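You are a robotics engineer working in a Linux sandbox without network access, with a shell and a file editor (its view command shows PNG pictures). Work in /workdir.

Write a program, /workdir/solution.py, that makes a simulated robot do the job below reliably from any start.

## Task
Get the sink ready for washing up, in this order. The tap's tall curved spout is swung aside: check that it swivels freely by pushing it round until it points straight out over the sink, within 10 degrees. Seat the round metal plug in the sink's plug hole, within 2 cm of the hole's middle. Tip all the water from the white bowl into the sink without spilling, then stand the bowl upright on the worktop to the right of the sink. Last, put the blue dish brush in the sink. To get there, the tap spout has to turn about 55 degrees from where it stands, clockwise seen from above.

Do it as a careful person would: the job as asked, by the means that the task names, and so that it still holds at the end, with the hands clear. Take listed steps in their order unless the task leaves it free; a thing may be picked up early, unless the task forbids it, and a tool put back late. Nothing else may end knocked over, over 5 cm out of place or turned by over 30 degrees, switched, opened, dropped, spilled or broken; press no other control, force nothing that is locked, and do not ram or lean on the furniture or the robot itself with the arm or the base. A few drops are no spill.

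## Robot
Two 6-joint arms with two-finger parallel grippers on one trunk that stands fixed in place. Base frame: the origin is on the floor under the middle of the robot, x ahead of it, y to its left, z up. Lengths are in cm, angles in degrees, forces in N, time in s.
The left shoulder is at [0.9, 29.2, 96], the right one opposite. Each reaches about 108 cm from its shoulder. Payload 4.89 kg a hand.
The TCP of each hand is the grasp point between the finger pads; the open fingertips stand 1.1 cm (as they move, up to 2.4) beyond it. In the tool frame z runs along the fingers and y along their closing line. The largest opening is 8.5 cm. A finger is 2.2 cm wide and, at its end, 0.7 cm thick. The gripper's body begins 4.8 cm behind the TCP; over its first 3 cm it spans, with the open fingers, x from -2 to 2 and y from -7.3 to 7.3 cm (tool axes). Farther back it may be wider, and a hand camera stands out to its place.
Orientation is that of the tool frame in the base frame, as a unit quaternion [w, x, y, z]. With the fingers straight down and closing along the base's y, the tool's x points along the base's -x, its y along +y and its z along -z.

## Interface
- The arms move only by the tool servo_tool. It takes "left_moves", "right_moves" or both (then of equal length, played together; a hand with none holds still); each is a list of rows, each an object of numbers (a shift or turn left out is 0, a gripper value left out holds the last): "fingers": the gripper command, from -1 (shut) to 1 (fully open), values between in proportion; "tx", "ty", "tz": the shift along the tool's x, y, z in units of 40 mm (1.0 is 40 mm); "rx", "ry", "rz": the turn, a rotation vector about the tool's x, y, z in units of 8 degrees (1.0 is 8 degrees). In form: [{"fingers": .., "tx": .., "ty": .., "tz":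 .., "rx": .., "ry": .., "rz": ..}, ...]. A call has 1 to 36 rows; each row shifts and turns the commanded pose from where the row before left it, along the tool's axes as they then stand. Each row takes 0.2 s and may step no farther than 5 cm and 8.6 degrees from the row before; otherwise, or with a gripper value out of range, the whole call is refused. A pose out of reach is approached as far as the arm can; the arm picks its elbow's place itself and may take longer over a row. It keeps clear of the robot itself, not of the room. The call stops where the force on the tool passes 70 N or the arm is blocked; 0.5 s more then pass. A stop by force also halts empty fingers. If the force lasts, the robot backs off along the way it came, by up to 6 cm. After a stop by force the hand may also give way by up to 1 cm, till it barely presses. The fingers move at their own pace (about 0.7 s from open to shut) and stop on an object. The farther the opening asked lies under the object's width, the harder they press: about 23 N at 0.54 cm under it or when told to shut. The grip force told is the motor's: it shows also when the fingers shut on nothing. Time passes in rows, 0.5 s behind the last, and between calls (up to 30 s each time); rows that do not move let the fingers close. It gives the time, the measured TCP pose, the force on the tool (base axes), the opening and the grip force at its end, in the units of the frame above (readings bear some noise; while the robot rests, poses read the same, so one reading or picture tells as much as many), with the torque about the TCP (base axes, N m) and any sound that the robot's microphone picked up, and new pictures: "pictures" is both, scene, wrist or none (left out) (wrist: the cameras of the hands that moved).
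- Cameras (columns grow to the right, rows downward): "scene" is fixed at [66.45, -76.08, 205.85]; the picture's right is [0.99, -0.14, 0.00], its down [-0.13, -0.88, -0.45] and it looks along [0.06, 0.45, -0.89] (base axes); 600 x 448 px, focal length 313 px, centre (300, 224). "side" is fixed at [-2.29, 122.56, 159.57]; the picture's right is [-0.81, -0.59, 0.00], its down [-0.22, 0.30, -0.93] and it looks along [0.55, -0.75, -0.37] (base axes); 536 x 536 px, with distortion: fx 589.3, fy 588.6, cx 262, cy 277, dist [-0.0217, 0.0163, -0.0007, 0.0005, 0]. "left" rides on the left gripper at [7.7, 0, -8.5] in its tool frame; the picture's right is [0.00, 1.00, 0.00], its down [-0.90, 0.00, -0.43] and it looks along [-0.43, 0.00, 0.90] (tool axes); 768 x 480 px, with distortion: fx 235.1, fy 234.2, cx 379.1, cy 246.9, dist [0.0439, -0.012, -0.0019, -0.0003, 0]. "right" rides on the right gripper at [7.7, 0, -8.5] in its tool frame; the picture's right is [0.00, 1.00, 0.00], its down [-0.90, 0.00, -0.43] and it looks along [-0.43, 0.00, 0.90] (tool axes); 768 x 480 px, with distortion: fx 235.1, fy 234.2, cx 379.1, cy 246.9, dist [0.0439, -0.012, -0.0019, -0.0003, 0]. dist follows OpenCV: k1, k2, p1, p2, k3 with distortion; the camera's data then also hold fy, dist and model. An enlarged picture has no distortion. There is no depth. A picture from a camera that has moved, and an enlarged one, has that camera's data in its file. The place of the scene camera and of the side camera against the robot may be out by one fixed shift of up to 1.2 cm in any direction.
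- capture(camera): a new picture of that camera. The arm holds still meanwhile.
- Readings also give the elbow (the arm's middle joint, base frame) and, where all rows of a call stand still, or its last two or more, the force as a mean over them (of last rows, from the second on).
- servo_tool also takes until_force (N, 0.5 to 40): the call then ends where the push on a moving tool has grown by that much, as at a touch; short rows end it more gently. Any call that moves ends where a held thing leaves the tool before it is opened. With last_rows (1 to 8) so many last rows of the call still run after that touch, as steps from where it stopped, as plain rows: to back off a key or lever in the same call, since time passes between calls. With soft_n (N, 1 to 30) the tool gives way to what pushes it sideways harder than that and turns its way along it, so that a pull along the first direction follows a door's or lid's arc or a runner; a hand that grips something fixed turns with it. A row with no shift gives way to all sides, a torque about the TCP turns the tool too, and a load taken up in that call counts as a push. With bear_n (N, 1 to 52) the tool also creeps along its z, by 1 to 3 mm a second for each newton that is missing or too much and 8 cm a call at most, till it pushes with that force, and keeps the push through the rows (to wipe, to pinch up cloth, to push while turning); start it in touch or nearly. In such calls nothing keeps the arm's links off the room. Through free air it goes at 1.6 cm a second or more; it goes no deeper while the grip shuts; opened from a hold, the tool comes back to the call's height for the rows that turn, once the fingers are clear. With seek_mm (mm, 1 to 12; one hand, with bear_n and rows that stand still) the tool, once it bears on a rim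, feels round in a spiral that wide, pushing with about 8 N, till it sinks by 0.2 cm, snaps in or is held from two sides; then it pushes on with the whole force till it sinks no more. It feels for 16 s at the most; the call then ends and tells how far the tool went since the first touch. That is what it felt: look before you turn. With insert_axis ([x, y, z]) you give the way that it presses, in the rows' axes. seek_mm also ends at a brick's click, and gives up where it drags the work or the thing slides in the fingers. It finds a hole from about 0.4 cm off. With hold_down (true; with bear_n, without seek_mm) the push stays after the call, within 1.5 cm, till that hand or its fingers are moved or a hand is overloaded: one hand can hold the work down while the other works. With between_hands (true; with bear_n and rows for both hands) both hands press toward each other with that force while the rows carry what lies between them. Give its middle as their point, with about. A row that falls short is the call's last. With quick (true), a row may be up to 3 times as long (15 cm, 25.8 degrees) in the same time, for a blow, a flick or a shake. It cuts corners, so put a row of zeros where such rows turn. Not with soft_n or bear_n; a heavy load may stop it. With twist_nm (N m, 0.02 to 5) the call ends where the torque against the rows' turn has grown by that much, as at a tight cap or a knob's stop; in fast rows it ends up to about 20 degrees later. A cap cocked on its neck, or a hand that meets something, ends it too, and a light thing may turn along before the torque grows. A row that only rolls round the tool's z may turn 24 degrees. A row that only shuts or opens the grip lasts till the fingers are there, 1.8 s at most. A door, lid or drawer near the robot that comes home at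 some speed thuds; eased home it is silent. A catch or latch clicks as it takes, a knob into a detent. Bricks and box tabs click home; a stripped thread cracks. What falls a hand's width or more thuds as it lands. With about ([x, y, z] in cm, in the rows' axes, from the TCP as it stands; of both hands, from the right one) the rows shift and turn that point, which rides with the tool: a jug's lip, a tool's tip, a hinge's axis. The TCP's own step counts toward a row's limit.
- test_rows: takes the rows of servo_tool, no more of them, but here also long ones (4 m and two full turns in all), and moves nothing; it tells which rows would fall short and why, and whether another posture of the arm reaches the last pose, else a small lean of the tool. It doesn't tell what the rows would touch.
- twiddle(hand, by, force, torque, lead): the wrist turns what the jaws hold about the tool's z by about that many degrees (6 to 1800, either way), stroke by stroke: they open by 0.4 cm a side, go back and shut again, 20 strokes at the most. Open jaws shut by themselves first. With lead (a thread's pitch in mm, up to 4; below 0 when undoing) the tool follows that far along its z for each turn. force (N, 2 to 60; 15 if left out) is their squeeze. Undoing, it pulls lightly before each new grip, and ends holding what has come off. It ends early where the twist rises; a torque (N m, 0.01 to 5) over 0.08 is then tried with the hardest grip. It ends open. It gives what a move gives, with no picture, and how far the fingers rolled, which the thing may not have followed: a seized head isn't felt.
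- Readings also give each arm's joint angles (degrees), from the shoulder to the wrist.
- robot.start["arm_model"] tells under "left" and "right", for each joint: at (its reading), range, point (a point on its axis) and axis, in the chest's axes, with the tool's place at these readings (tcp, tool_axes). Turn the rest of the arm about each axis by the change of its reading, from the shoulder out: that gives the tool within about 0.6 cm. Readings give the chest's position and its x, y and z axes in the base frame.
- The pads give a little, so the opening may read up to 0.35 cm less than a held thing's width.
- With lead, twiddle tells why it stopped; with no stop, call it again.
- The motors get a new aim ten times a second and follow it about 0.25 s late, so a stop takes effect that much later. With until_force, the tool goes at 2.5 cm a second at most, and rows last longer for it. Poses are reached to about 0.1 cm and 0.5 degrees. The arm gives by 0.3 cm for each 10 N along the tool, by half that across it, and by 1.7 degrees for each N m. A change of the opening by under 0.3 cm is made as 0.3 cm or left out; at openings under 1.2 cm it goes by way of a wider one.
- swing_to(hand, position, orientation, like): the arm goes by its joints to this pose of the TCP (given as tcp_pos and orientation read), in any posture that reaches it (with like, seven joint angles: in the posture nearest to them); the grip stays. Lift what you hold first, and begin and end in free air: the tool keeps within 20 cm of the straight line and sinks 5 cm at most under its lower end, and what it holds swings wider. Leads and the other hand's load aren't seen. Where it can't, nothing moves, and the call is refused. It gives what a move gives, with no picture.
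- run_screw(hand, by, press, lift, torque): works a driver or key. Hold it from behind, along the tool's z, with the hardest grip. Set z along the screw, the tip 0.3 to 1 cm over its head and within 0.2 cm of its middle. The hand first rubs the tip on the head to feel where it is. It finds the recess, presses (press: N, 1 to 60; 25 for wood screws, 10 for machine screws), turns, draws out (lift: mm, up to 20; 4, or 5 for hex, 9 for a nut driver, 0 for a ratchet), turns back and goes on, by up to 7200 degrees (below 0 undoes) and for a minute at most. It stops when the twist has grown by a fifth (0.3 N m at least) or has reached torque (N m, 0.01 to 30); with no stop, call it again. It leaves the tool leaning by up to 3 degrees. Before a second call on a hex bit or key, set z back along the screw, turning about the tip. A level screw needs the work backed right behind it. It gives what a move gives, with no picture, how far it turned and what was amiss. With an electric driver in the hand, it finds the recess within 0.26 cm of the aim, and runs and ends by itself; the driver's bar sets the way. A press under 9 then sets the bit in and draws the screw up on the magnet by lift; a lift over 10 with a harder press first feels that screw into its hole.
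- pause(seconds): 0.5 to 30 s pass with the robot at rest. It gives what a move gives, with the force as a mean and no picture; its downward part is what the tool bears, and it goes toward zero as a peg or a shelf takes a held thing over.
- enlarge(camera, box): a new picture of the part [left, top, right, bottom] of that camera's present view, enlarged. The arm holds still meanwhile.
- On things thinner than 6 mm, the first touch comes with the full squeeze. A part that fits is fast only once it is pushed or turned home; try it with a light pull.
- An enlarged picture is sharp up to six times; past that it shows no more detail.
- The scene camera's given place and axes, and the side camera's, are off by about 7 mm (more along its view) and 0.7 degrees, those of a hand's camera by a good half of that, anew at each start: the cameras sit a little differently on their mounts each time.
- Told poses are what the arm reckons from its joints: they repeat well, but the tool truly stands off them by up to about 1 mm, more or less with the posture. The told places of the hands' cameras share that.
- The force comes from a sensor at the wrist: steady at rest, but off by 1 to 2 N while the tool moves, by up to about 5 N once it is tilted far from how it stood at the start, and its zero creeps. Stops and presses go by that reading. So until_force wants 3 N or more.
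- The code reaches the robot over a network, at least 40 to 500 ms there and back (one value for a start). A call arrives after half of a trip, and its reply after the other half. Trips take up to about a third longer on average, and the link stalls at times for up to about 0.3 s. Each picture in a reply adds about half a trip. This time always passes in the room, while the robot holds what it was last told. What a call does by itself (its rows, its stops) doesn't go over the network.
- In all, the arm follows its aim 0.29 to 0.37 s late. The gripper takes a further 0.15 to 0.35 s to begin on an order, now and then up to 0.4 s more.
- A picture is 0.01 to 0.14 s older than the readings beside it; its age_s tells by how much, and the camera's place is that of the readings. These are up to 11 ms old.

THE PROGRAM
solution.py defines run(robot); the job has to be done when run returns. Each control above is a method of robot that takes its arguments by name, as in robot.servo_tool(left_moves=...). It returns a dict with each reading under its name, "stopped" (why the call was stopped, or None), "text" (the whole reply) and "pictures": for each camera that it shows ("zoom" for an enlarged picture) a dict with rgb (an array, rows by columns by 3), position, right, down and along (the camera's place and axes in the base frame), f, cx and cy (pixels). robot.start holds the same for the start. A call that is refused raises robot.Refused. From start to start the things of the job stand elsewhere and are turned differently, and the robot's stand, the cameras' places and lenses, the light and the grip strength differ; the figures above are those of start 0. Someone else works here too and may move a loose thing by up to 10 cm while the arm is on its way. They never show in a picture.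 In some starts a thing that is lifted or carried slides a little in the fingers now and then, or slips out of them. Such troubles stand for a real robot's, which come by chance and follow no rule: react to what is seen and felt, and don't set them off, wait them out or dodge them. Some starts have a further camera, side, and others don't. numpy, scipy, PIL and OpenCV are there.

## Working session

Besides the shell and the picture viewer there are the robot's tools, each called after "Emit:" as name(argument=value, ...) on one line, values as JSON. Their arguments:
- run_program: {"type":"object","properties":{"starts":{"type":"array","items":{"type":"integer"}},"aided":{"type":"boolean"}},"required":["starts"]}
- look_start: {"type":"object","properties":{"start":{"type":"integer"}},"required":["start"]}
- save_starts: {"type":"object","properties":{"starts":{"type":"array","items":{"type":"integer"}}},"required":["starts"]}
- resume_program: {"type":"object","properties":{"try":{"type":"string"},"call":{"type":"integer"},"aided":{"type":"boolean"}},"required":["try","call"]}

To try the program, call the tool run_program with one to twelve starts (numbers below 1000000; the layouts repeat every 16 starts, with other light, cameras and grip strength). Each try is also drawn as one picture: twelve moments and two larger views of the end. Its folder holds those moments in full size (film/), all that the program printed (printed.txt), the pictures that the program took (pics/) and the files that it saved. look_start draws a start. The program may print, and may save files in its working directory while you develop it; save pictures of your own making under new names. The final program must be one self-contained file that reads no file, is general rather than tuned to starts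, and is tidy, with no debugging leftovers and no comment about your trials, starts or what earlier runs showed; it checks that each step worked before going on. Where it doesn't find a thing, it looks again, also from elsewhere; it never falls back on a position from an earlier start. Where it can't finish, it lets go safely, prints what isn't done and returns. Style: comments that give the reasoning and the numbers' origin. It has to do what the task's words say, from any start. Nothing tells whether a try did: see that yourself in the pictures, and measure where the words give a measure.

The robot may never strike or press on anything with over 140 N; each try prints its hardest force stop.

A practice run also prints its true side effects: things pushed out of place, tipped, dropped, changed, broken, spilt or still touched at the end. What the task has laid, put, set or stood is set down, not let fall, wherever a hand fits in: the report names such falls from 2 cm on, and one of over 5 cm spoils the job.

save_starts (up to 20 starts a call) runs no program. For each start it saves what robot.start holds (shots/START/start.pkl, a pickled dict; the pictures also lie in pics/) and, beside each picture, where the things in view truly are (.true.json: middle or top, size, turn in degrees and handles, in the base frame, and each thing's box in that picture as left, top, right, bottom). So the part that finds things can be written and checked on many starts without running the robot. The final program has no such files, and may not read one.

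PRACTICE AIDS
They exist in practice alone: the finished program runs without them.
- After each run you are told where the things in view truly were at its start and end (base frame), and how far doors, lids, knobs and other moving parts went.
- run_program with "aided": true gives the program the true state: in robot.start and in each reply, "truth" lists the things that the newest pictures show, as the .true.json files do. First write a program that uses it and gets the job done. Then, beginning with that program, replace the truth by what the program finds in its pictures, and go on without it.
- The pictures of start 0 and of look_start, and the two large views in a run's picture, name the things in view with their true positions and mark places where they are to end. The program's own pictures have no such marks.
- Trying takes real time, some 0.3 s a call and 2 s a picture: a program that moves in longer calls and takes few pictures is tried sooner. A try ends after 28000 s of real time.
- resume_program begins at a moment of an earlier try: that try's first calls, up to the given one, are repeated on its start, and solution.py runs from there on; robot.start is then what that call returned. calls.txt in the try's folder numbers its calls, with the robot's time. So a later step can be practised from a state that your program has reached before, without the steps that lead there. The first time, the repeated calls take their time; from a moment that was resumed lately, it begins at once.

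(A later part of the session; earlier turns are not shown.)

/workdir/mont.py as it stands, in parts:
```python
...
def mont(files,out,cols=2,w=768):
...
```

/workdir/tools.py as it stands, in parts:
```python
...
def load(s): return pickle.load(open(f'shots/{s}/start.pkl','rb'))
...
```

```bash
cd /workdir && cat exphand.py && cat exp4.py && cat exp5.py && cat tools.py && cat explib.py | head -60 && cat mont.py
```

```text
class Hand:
    def __init__(s,robot,name):
        s.robot=robot; s.name=name; s.last=robot.start; s.aim=s.pose()
    def pose(s):
        w,x,y,z=s.last[s.name+'_orientation']
        return Pose(np.array(s.last[s.name+'_tcp_pos'],float),Rotation.from_quat([x,y,z,w]).as_matrix())
    def send(s,rows,**kw):
        s.last=s.robot.servo_tool(**{s.name+'_moves':rows},**kw)
        if s.last['stopped']: s.aim=s.pose(); print('STOP',s.last['stopped'])
        return s.last['stopped']
    def follow(s,path,**kw):
        for i in range(1,len(path.p),36):
            rows=[]
            for p,R in zip(path.p[i:i+36],path.R[i:i+36]):
                v=np.r_[s.aim.R.T@(p-s.aim.p)/4,Rotation.from_matrix(s.aim.R.T@R).as_rotvec(degrees=True)/8]
                rows.append(dict(zip(('tx','ty','tz','rx','ry','rz'),map(float,v)))); s.aim=Pose(p,R)
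            if s.send(rows,**kw): return True
    def go(s,pose,until=None,**how):
        how.setdefault('eased',True); how.setdefault('step',4.); how.setdefault('swing',8.)
        r=s.follow(leg(s.aim,pose,**how),**({'until_force':until} if until else {})); return r
    def grip(s,gap): s.send([dict(fingers=gap/4.26-1)])
    def pause(s,t): s.last=s.robot.pause(seconds=t); s.show()
    def show(s):
        l=s.last;h=s.name;P=s.pose()
        extra=[x for x in l['text'].split('\n') if not x.startswith(('t:','left_','right_','chest','truth'))]
        print(f"t={l['t']:.1f} {h} {P.p} e={np.round(P.p-s.aim.p,2)} {np.round(Rotation.from_matrix(P.R@s.aim.R.T).as_rotvec(degrees=True),1)} F={l.get(h+'_mean force',l[h+'_ft_force'])} T={l[h+'_torque']} gap={l[h+'_finger_gap']} gf={l[h+'_gripper_force']}",extra or '')
def tr(robot,name,cam='scene'):
    r=robot.capture(camera=cam)
    for t in r['truth']:
        if t['name']==name:
            print('   TRUTH',{k:v for k,v in t.items() if k not in('box','name','size','axis','moves','pivot','shut_open')}); return t
def bowl_hold(g,side,psi=32,al=37):
    gv=heading(g); a=np.radians(al); z=-np.cos(a)*Z-np.sin(a)*gv; x=side*np.cross(Z,gv); R=np.array([x,np.cross(z,x),z]).T
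    return Pose((1.05+8.45*np.cos(np.radians(psi)))*gv+(8.8-8.45*np.sin(np.radians(psi)))*Z-0.5*z,R)
class Hand:
    def __init__(s,robot,name):
        s.robot=robot; s.name=name; s.last=robot.start; s.aim=s.pose()
    def pose(s):
        w,x,y,z=s.last[s.name+'_orientation']
        return Pose(np.array(s.last[s.name+'_tcp_pos'],float),Rotation.from_quat([x,y,z,w]).as_matrix())
    def send(s,rows,**kw):
        s.last=s.robot.servo_tool(**{s.name+'_moves':rows},**kw)
        if s.last['stopped']: s.aim=s.pose(); print('STOP',s.last['stopped'])
        return s.last['stopped']
    def follow(s,path,**kw):
        for i in range(1,len(path.p),36):
            rows=[]
            for p,R in zip(path.p[i:i+36],path.R[i:i+36]):
                v=np.r_[s.aim.R.T@(p-s.aim.p)/4,Rotation.from_matrix(s.aim.R.T@R).as_rotvec(degrees=True)/8]
                rows.append(dict(zip(('tx','ty','tz','rx','ry','rz'),map(float,v)))); s.aim=Pose(p,R)
            if s.send(rows,**kw): return True
    def go(s,pose,until=None,**how):
        how.setdefault('eased',True); how.setdefault('step',4.); how.setdefault('swing',8.)
        r=s.follow(leg(s.aim,pose,**how),**({'until_force':until} if until else {})); s.show(); return r
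    def grip(s,gap): s.send([dict(fingers=gap/4.26-1)]); s.show()
    def pause(s,t): s.last=s.robot.pause(seconds=t); s.show()
    def show(s):
        l=s.last;h=s.name;P=s.pose()
        extra=[x for x in l['text'].split('\n') if not x.startswith(('t:','left_','right_','chest','truth'))]
        print(f"t={l['t']:.1f} {h} {P.p} e={np.round(P.p-s.aim.p,2)} {np.round(Rotation.from_matrix(P.R@s.aim.R.T).as_rotvec(degrees=True),1)} F={l.get(h+'_mean force',l[h+'_ft_force'])} T={l[h+'_torque']} gap={l[h+'_finger_gap']} gf={l[h+'_gripper_force']}",extra or '')
def tr(robot,name,cam='scene'):
    r=robot.capture(camera=cam)
    for t in r['truth']:
        if t['name']==name:
            print('   TRUTH',{k:v for k,v in t.items() if k not in('box','name','size','axis','moves','pivot','shut_open')}); return t
def bowl_hold(g,side,psi=32,al=37):
    gv=heading(g); a=np.radians(al); z=-np.cos(a)*Z-np.sin(a)*gv; x=side*np.cross(Z,gv); R=np.array([x,np.cross(z,x),z]).T
    return Pose((1.05+8.45*np.cos(np.radians(psi)))*gv+(8.8-8.45*np.sin(np.radians(psi)))*Z-0.5*z,R)
def run(robot):
    L=Hand(robot,'left'); R=Hand(robot,'right')
    T={t['name']:t for t in robot.start['truth']}
    k=Kitchen(upright(np.array(T['kitchen sink plug hole']['top'])+17*Z,0))
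    L.go(Pose(np.array([35,55,125.]),tool_axes(0)))
    # spout
    az=22; Rp=tool_axes(az,75,az)@turn(Z,-90); off=np.array([-2.2,0,1.0])
    P=lambda a: Pose(k.spout_end(a,23.5)-Rp@off,Rp)
    R.grip(0)
    pre=shifted(P(55),3*Rp[:,0])
    R.go(backed(pre,20)); R.go(pre); R.pause(.5)
    robot.capture(camera='right')
    R.go(P(55),step=.5); tr(robot,'tap spout')
    for a0,a1 in ((55,40),(40,20),(20,2),(2,-3)):
        R.follow(through([P(a) for a in np.linspace(a0,a1,int(a0-a1)//2+1)]),until_force=20); R.show(); tr(robot,'tap spout')
    robot.capture(camera='right')
    R.go(shifted(R.aim,3*Rp[:,0])); R.go(backed(R.aim,20)); tr(robot,'tap spout')
    R.go(Pose(np.array([35,-60,125.]),tool_axes(0)))
    # bowl
    c=np.array(T['washing-up bowl']['centre']); c[2]=91
    hold=bowl_hold(180,1); anchor=invert(hold).p
    G=compose(upright(c,15),hold)
    L.grip(4.5); L.go(backed(G,10)); L.go(G,step=2); L.pause(.5); L.grip(0)
    L.go(shifted(G,3*Z),step=.6); L.pause(.5); tr(robot,'washing-up bowl')
    dv=heading(270)
    def pour(th):
        Rb=turn(np.cross(Z,dv),th)@turn(Z,270)
        return compose(Pose(k.at(-11,5,11.5-6*min(th,105)/105)-Rb@np.array([BOWL_R,0,BOWL_H]),Rb),hold)
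    L.go(pour(0),anchor=anchor,step=2,swing=5); L.pause(.5); tr(robot,'washing-up bowl'); robot.capture(camera='left')
    for th in range(0,110,10):
        L.follow(through([pour(a) for a in np.linspace(th,th+10,6)])); L.show(); L.pause(2); tr(robot,'washing-up bowl','side')
        if th%20==0: robot.capture(camera='left')
    L.follow(through([pour(a) for a in np.linspace(110,0,23)])); L.pause(1); tr(robot,'washing-up bowl'); robot.capture(camera='left')
    L.go(shifted(G,3*Z),anchor=anchor,step=2,swing=5); L.pause(.5)
    L.go(shifted(G,-1*Z),step=.3,until=4,eased=False); L.grip(4.5); L.go(backed(G,12)); tr(robot,'washing-up bowl')
    L.grip(8.5); L.go(Pose(k.at(-22,0,32),tool_axes(0))); robot.capture(camera='left')
import pickle
def proj(pic,P):
    d=np.asarray(P,float)-pic['position']
    z=d@pic['along']; x=d@pic['right']/z; y=d@pic['down']/z
    k1,k2,p1,p2,k3=pic['dist']; r2=x*x+y*y; g=1+k1*r2+k2*r2*r2+k3*r2**3
    return np.array([pic['f']*x*g+pic['cx'],pic['fy']*y*g+pic['cy']])
def run(robot):
    L=Hand(robot,'left'); R=Hand(robot,'right')
    T={t['name']:t for t in robot.start['truth']}
    k=Kitchen(upright(np.array(T['kitchen sink plug hole']['top'])+17*Z,0))
    out={'truth':T}
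    def shot(H,name,zooms=()):
        r=robot.capture(camera=H.name); p=r['pictures'][H.name]; p=dict(p); p['pose']=tuple(H.pose()); p['gap']=H.last[H.name+'_finger_gap']; p['truth']=r.get('truth'); out[name]=p
        for zn,c,h in zooms:
            u=proj(p,c) if len(c)==3 else c
            box=[int(max(0,u[0]-h*1.6)),int(max(0,u[1]-h)),int(min(768,u[0]+h*1.6)),int(min(480,u[1]+h))]
            r=robot.enlarge(camera=H.name,box=box); z=dict(r['pictures']['zoom']); z['pose']=p['pose']; z['gap']=p['gap']; z['truth']=r.get('truth'); out[zn]=z
    R.go(Pose(np.array([35,-55,128.]),tool_axes(0)))
    L.go(Pose(np.array([62,20,128.]),tool_axes(0,8,0))); shot(L,'sink',[('drain',k.at(0,0,-17),40)])
    for i,(v,az) in enumerate(((26,-38),(-4,0))):
        L.go(Pose(k.at(-16,v,31),tool_axes(az,70,az))); shot(L,f'spout{i}')
    L.go(Pose(k.at(-27,45,37),tool_axes(0,10,0))); shot(L,'leftside',[('lfingers',(379,305),65)])
    c=np.array([t for t in out['leftside']['truth'] if t['name']=='washing-up bowl'][0]['centre']); c[2]=91
    G=compose(upright(c,bearing(c-np.array([6,42,0]))),bowl_hold(180,1))
    L.go(backed(G,12)); shot(L,'bowl')
    L.go(Pose(np.array([35,55,128.]),tool_axes(0)))
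    R.go(Pose(k.at(-27,-50,39),tool_axes(0,12,0))); shot(R,'rightside',[('rfingers',(379,305),65)])
    T={t['name']:t for t in out['rightside']['truth']}; T={**out['truth'],**T}
    p=np.array(T['plug']['centre']); p[2]=93.15; az=bearing(p-np.array([6,-42,0]))-9
    Rp=tool_axes(az,18,az); R.go(backed(Pose(p,Rp),11.5)); shot(R,'plug',[('plugz',p-1.8*Z,70)])
    b=np.array(T['dish brush']['centre']); yaw=T['dish brush']['yaw']; yaw=(yaw+90)%180-90
    R.go(Pose(b+14*Z-3*heading(T['dish brush']['yaw']),tool_axes(yaw))); shot(R,'brush')
    pickle.dump(out,open('shots.pkl','wb'))
import pickle, json, numpy as np
def load(s): return pickle.load(open(f'shots/{s}/start.pkl','rb'))
def truth(s):
    out={}
    for c in ['left','right','side','scene']:
        try: d=json.load(open(f'shots/{s}/pics/000_{c}.true.json'))
        except FileNotFoundError: continue
        for t in d['things']: out[t['name']]=t
    return out
import cv2
def lp(path):
    path=path[:-4] if path.endswith('.png') else path
    d=json.load(open(path+'.json'))
    p={k:(np.array(v) if isinstance(v,list) else v) for k,v in d.items()}
    p['rgb']=cv2.imread(path+'.png')[:,:,::-1].copy(); return p
def plane_view(pic,o,u,v,ur,vr,res,grid=None):
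    from explib import project
    U,V=np.meshgrid(np.arange(ur[0],ur[1],res),np.arange(vr[1],vr[0],-res))
    P=np.array(o,float)+U[...,None]*np.array(u,float)+V[...,None]*np.array(v,float)
    px=project(pic,P).astype(np.float32)
    im=cv2.remap(pic['rgb'],px[...,0],px[...,1],cv2.INTER_CUBIC)[:,:,::-1].copy()
    if grid:
        for a in np.arange(np.ceil(ur[0]/grid)*grid,ur[1],grid):
            c=int(round((a-ur[0])/res)); im[::4,c]=(0,255,0); cv2.putText(im,f'{a:g}',(c+2,12),0,0.4,(0,255,255),1)
        for a in np.arange(np.ceil(vr[0]/grid)*grid,vr[1],grid):
            c=int(round((vr[1]-a)/res)); 
            if c<im.shape[0]: im[c,::4]=(0,255,0); cv2.putText(im,f'{a:g}',(2,c-2),0,0.4,(0,255,255),1)
    return im
import numpy as np, cv2, pickle
from scipy.spatial.transform import Rotation as Rot

def quat_R(q): return Rot.from_quat([q[1],q[2],q[3],q[0]]).as_matrix()
def R_quat(R):
    x,y,z,w=Rot.from_matrix(R).as_quat(); return [float(w),float(x),float(y),float(z)]
def rot(axis,deg):
    a=np.asarray(axis,float); return Rot.from_rotvec(a/np.linalg.norm(a)*np.radians(deg)).as_matrix()
DOWN=np.array([[-1.,0,0],[0,1,0],[0,0,-1]])
X,Y,Z=np.eye(3)
def tool(yaw=0,tilt=0,toward=0):
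    t=np.radians(toward)
    return rot([np.sin(t),-np.cos(t),0],tilt)@rot(Z,yaw)@DOWN

class Kin:
    def __init__(s,start,hand):
        m=start['arm_model'][hand]; C=np.array(start['chest axes']).T; c=np.array(start['chest position'])
        k=[0,1,3,4,5,6]; s.k=k
        s.at=np.array(m['at'])[k]; s.range=np.array(m['range'])[k]
        s.pt=np.array(m['point'])[k]@C.T+c; ax=np.array(m['axis'])[k]@C.T; s.ax=ax/np.linalg.norm(ax,axis=1)[:,None]
        s.tcp=C@np.array(m['tcp'])+c; s.R=C@np.array(m['tool_axes']).T
    def fk(s,q):
        R=np.eye(3); t=np.zeros(3); P=[];A=[]
        for i in range(6):
            P.append(R@s.pt[i]+t); A.append(R@s.ax[i])
            Ri=cv2.Rodrigues(s.ax[i]*np.radians(q[i]-s.at[i]))[0]
            t=t+R@(s.pt[i]-Ri@s.pt[i]); R=R@Ri
        return R@s.tcp+t,R@s.R,np.array(P),np.array(A)
    def ik(s,p,R,q,n=60):
        q=np.array(q,float)
        for _ in range(n):
            pp,RR,P,A=s.fk(q)
            e=np.r_[p-pp,30*cv2.Rodrigues(R@RR.T)[0].ravel()]
            if np.linalg.norm(e)<0.02: return q,True
            J=np.vstack([np.cross(A,pp-P).T,30*A.T])
            dq=np.degrees(J.T@np.linalg.solve(J@J.T+0.5*np.eye(6),e))
            dq*=min(1,15/np.abs(dq).max())
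            q=np.clip(q+dq,s.range[:,0],s.range[:,1])
        return q,False

class Bot:
    def __init__(s,robot):
        s.r=robot; s.last=robot.start; s.n=0
    def pose(s,h): return np.array(s.last[h+'_tcp_pos'],float),quat_R(s.last[h+'_orientation'])
    def rows(s,p0,R0,p,R,step=4.,turn=8.):
        rv=Rot.from_matrix(R0.T@R).as_rotvec()
        n=int(max(1,np.ceil(np.linalg.norm(p-p0)/step),np.ceil(np.degrees(np.linalg.norm(rv))/turn)))
        out=[];Rc=R0
        for i in range(n):
            d=Rc.T@(p-p0)/n/4; r=np.degrees(rv)/n/8
            out.append(dict(tx=float(d[0]),ty=float(d[1]),tz=float(d[2]),rx=float(r[0]),ry=float(r[1]),rz=float(r[2])))
            Rc=Rc@Rot.from_rotvec(rv/n).as_matrix()
        return out
    def go(s,h,p,R=None,step=4.,turn=8.,fingers=None,show=True,**kw):
        p0,R0=s.pose(h); p=np.array(p,float); R=R0 if R is None else R
        rows=s.rows(p0,R0,p,R,step,turn)
        if fingers is not None: rows[0]['fingers']=fingers
        for i in range(0,len(rows),36):
            s.last=s.r.servo_tool(**{h+'_moves':rows[i:i+36]},**kw)
            if s.last['stopped']: break
import sys,cv2,numpy as np
def mont(files,out,cols=2,w=768):
    ims=[]
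    for f in files:
        im=cv2.imread(f) if isinstance(f,str) else f
        im=cv2.resize(im,(w,int(round(im.shape[0]*w/im.shape[1]))),interpolation=cv2.INTER_AREA if im.shape[1]>w else cv2.INTER_CUBIC)
        if isinstance(f,str): cv2.putText(im,'/'.join(f.split('/')[-3:]).replace('pics/','').replace('.png',''),(5,16),0,0.5,(0,255,0),1)
        ims.append(im)
    rows=[]
    for i in range(0,len(ims),cols):
        r=ims[i:i+cols]; h=max(x.shape[0] for x in r)
        r=[np.pad(x,((0,h-x.shape[0]),(0,0),(0,0))) for x in r]
        while len(r)<cols: r.append(np.zeros_like(r[0]))
        rows.append(np.hstack(r))
    cv2.imwrite(out,np.vstack(rows))
if __name__=='__main__':
    mont(sys.argv[4:],sys.argv[1],int(sys.argv[2]),int(sys.argv[3]))
```

```bash
cd /workdir && cat > d7.py <<'E'
import pickle,numpy as np,cv2
S=[16,18,19,21,22,23,24,26,28,30]
def L7(s): return pickle.load(open(f'/workdir/runs/007_start{s}/shots.pkl','rb'))
def bgr(p): return p['rgb'][:,:,::-1].copy()
E
python3 -c "
from d7 import *
from mont import mont
d=L7(16); print(d.keys()); print({k:(v if k not in('rgb','truth') else '') for k,v in d['sink'].items()})
print({k:(v if k not in('rgb','truth') else '') for k,v in d['drain'].items()})
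for t in d['truth'].values(): print(t)
mont([bgr(d[k]) for k in ['sink','drain','spout0','spout1','leftside','bowl']],'my/a.png',2,768)
mont([bgr(d[k]) for k in ['lfingers','rfingers','rightside','plug','plugz','brush']],'my/b.png',2,768)
"
```

```text
dict_keys(['truth', 'sink', 'drain', 'spout0', 'spout1', 'leftside', 'lfingers', 'bowl', 'rightside', 'rfingers', 'plug', 'plugz', 'brush'])
{'position': array([ 53.2 ,  20.1 , 135.34]), 'right': array([-1.e-04,  1.e+00, -2.e-04]), 'down': array([8.309e-01, 2.000e-04, 5.564e-01]), 'along': array([ 5.564e-01, -1.000e-04, -8.309e-01]), 'f': 235.1, 'cx': 379.1, 'cy': 246.9, 'fy': 234.2, 'dist': array([ 0.0439, -0.012 , -0.0019, -0.0003,  0.    ]), 'model': 'radial', 'age_s': 0.052, 'rgb': '', 'pose': (array([ 61.95,  20.03, 128.06]), array([[-9.89908423e-01,  1.42134886e-04,  1.41708481e-01],
       [-1.42134886e-04,  9.99997998e-01, -1.99589410e-03],
       [-1.41708481e-01, -1.99589410e-03, -9.89906421e-01]])), 'gap': 8.52, 'truth': ''}
{'position': array([ 53.2 ,  20.11, 135.33]), 'right': array([-2.e-04,  1.e+00, -2.e-04]), 'down': array([8.309e-01, 2.000e-04, 5.564e-01]), 'along': array([ 0.5564, -0.    , -0.8309]), 'f': 1409.9, 'cx': 289.4, 'cy': 358.9, 'age_s': 0.029, 'rgb': '', 'pose': (array([ 61.95,  20.03, 128.06]), array([[-9.89908423e-01,  1.42134886e-04,  1.41708481e-01],
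       [-1.42134886e-04,  9.99997998e-01, -1.99589410e-03],
       [-1.41708481e-01, -1.99589410e-03, -9.89906421e-01]])), 'gap': 8.52, 'truth': ''}
{'name': 'tap spout', 'centre': [103.3, 18.6, 118.2], 'handles': [[96.9, 9.4, 114.6]], 'moves': 'turns', 'axis': [0.0, 0.0, 1.0], 'pivot': [107.8, 25.0, 100.2], 'now': 55.0, 'shut_open': [0.0, 60.0]}
{'name': 'plug', 'centre': [93.8, -22.0, 92.3], 'size': [6.8, 6.8, 2.7], 'yaw': 167.0, 'tilt': 0, 'foot_top_z': [91.0, 93.7], 'handles': [[93.8, -22.0, 93.2]]}
{'name': 'kitchen sink plug hole', 'top': [87.3, 25.0, 74.0], 'size': [2.4, 2.4], 'yaw': -90.0}
{'name': 'washing-up bowl', 'centre': [73.2, 59.8, 95.2], 'size': [20.0, 19.7, 8.5], 'yaw': 173.0, 'tilt': 0, 'foot_top_z': [91.0, 99.5]}
{'name': 'sink bowl', 'centre': [84.5, 25.0, 75.2], 'size': [46.8, 38.1, 31.6], 'yaw': -90.0, 'tilt': 0, 'foot_top_z': [59.4, 91.0]}
{'name': 'right worktop', 'top': [83.8, -42.3, 91.0], 'size': [74.7, 59.6], 'yaw': -90.0}
{'name': 'dish brush', 'centre': [68.9, -18.0, 93.0], 'size': [25.0, 5.0, 3.9], 'yaw': -5.0, 'tilt': 0, 'foot_top_z': [91.0, 94.9], 'handles': [[62.4, -17.5, 92.3]]}
{'name': 'sink bowl inside', 'top': [84.3, 25.0, 74.0], 'size': [43.6, 34.6], 'yaw': -90.0}
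```

View /workdir/my/a.png

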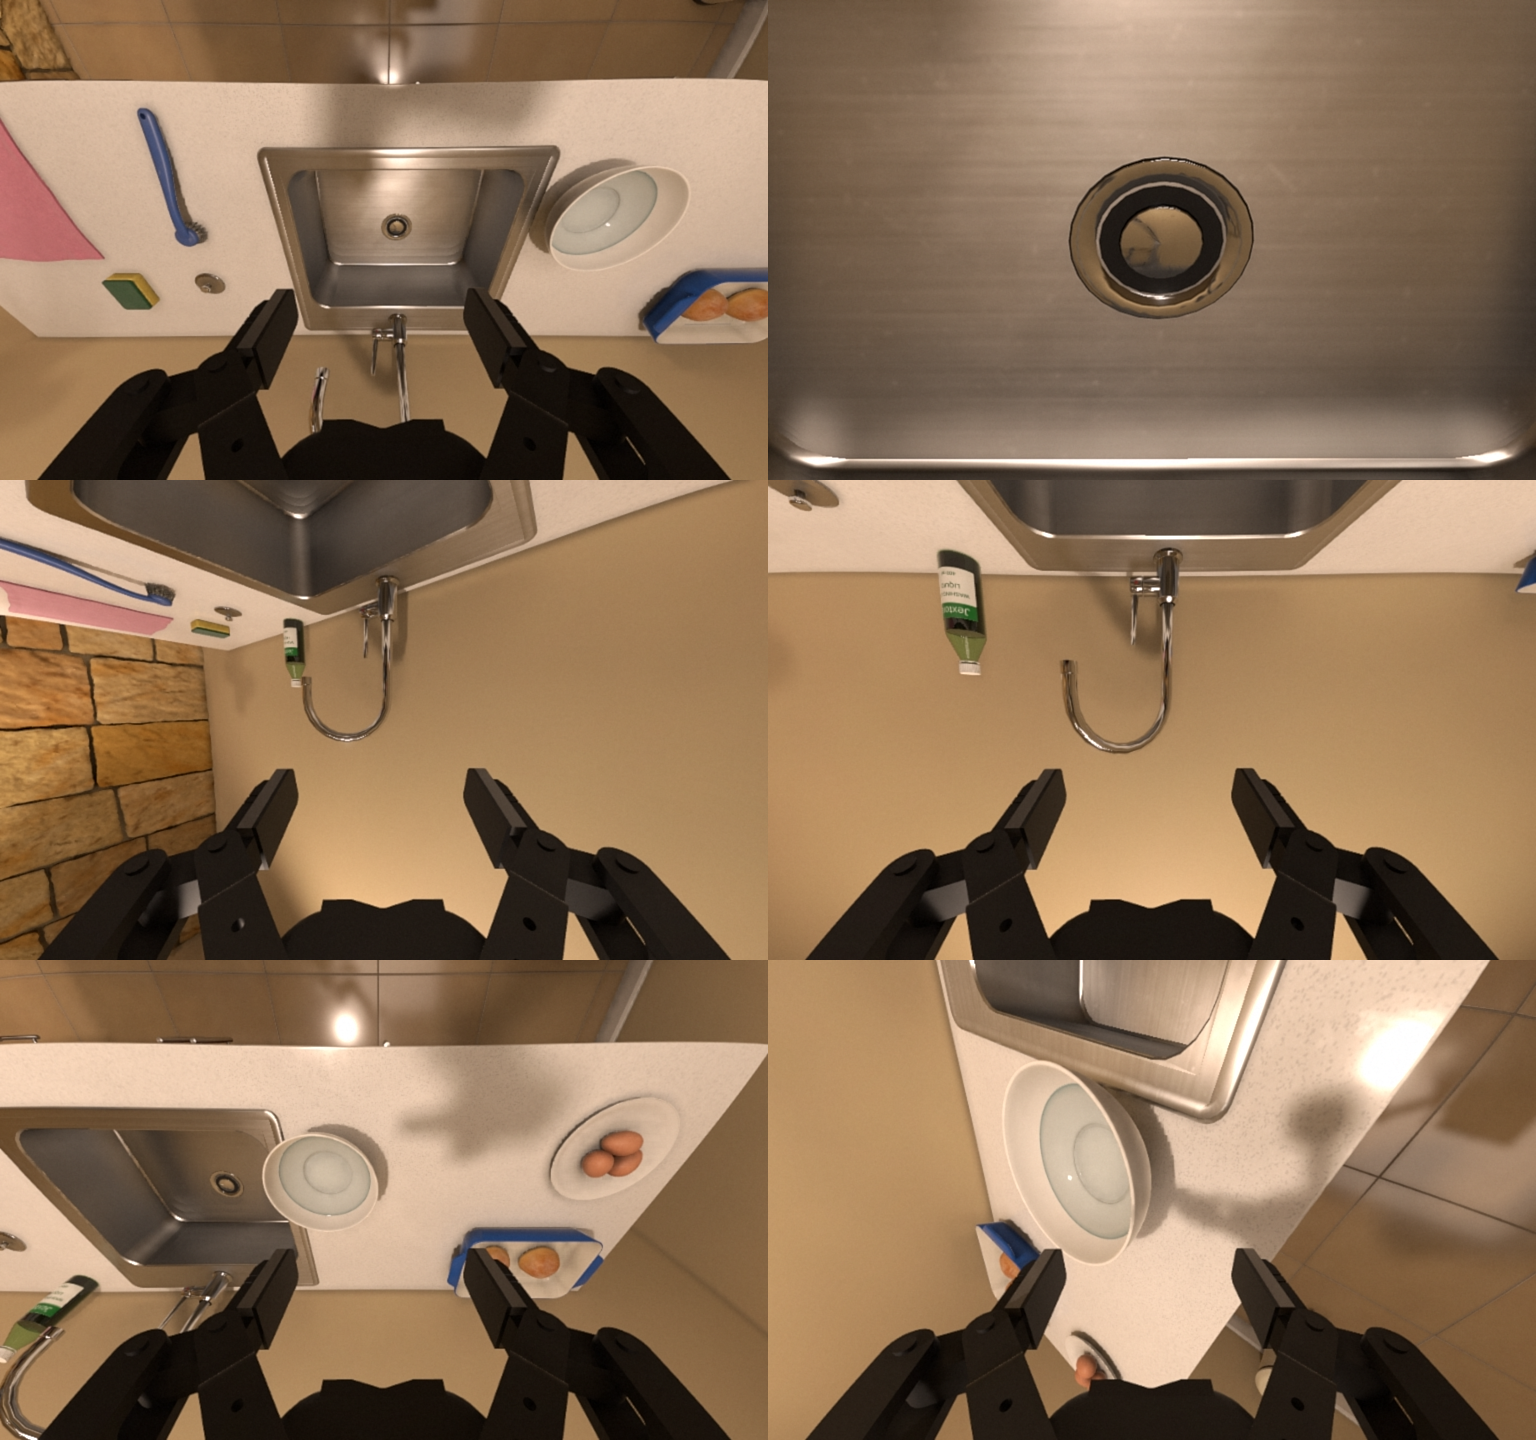

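View /workdir/my/b.png

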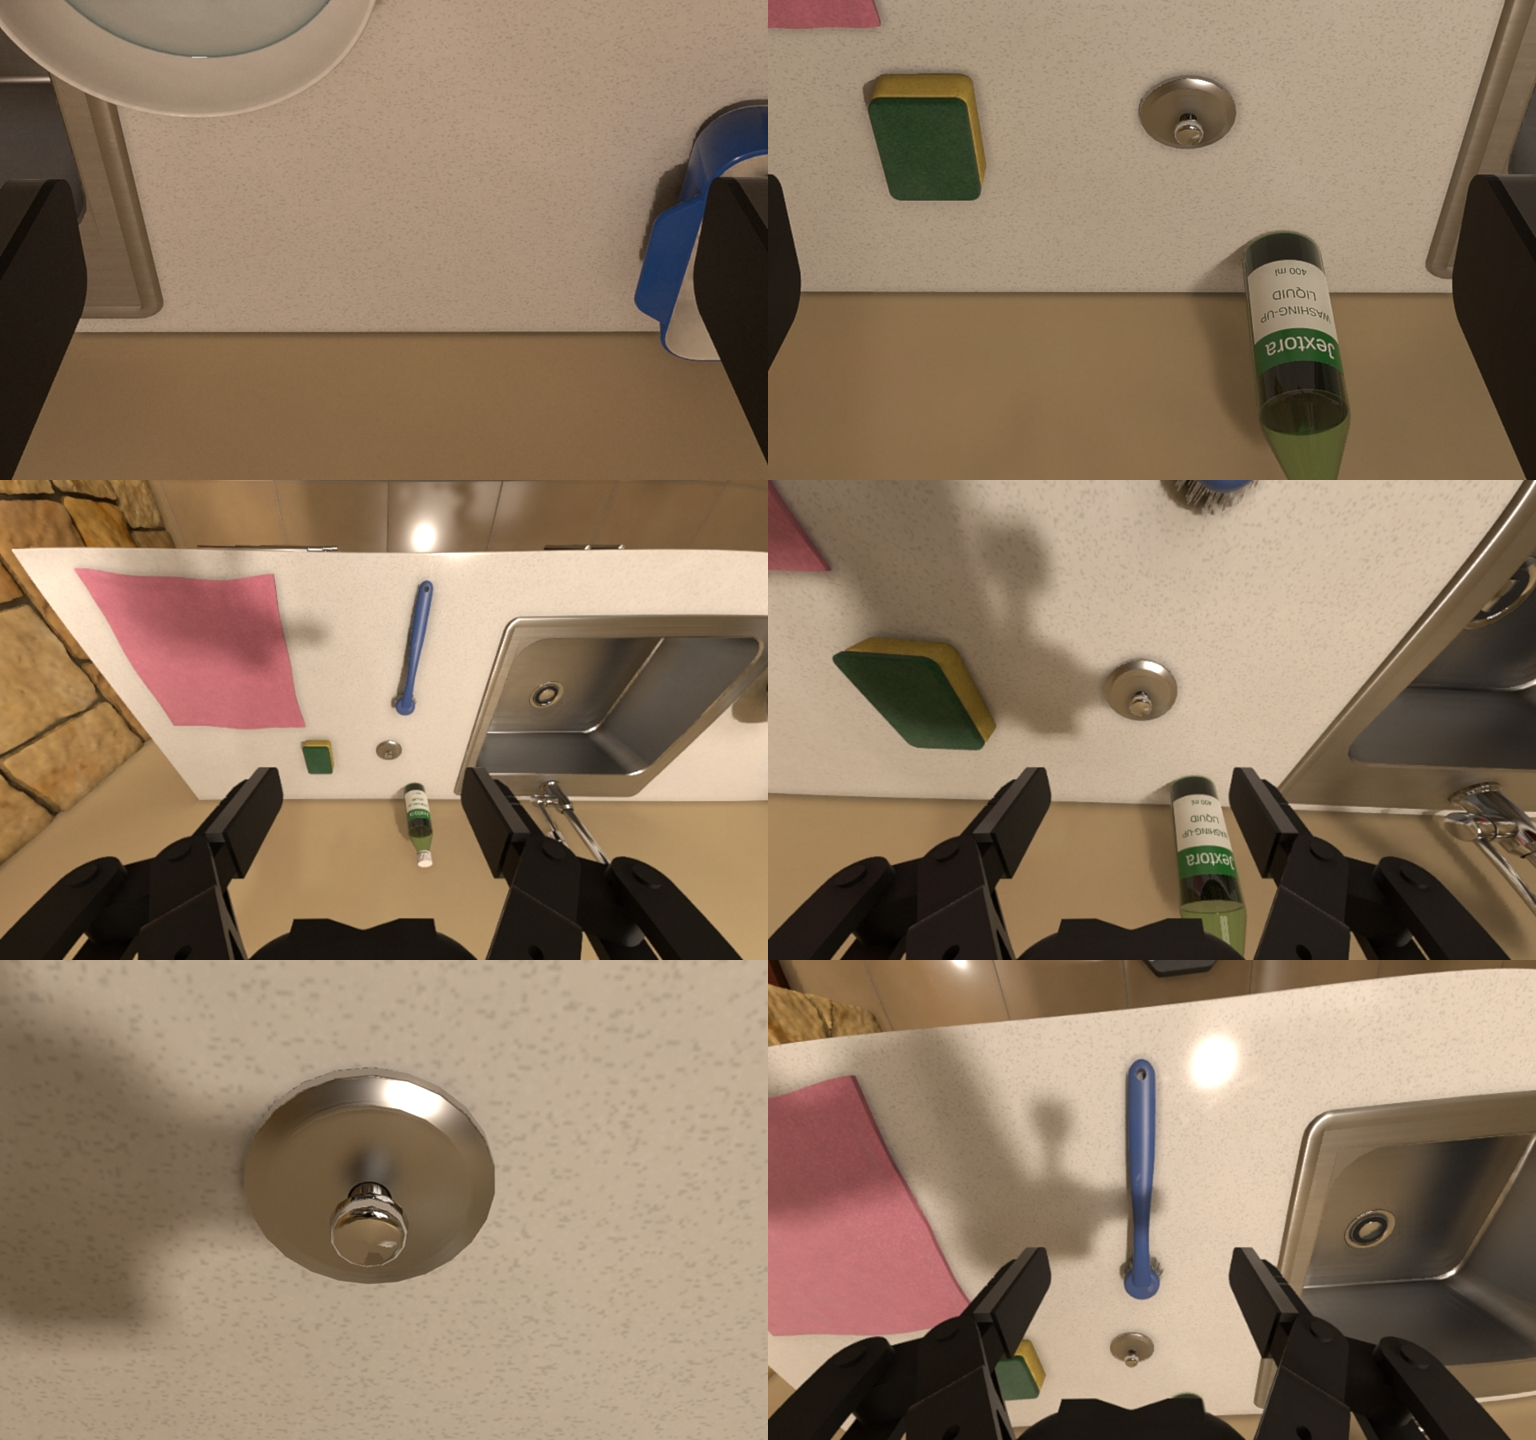

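```bash
cd /workdir && python3 -c "
from d7 import *
from mont import mont
D=[L7(s) for s in S]
mont([bgr(d['sink'])[:360] for d in D[1:]],'my/a.png',3,620)
mont([bgr(d['rightside'])[:400] for d in D[1:]],'my/b.png',3,620)
"
```

```text
(no output)
```

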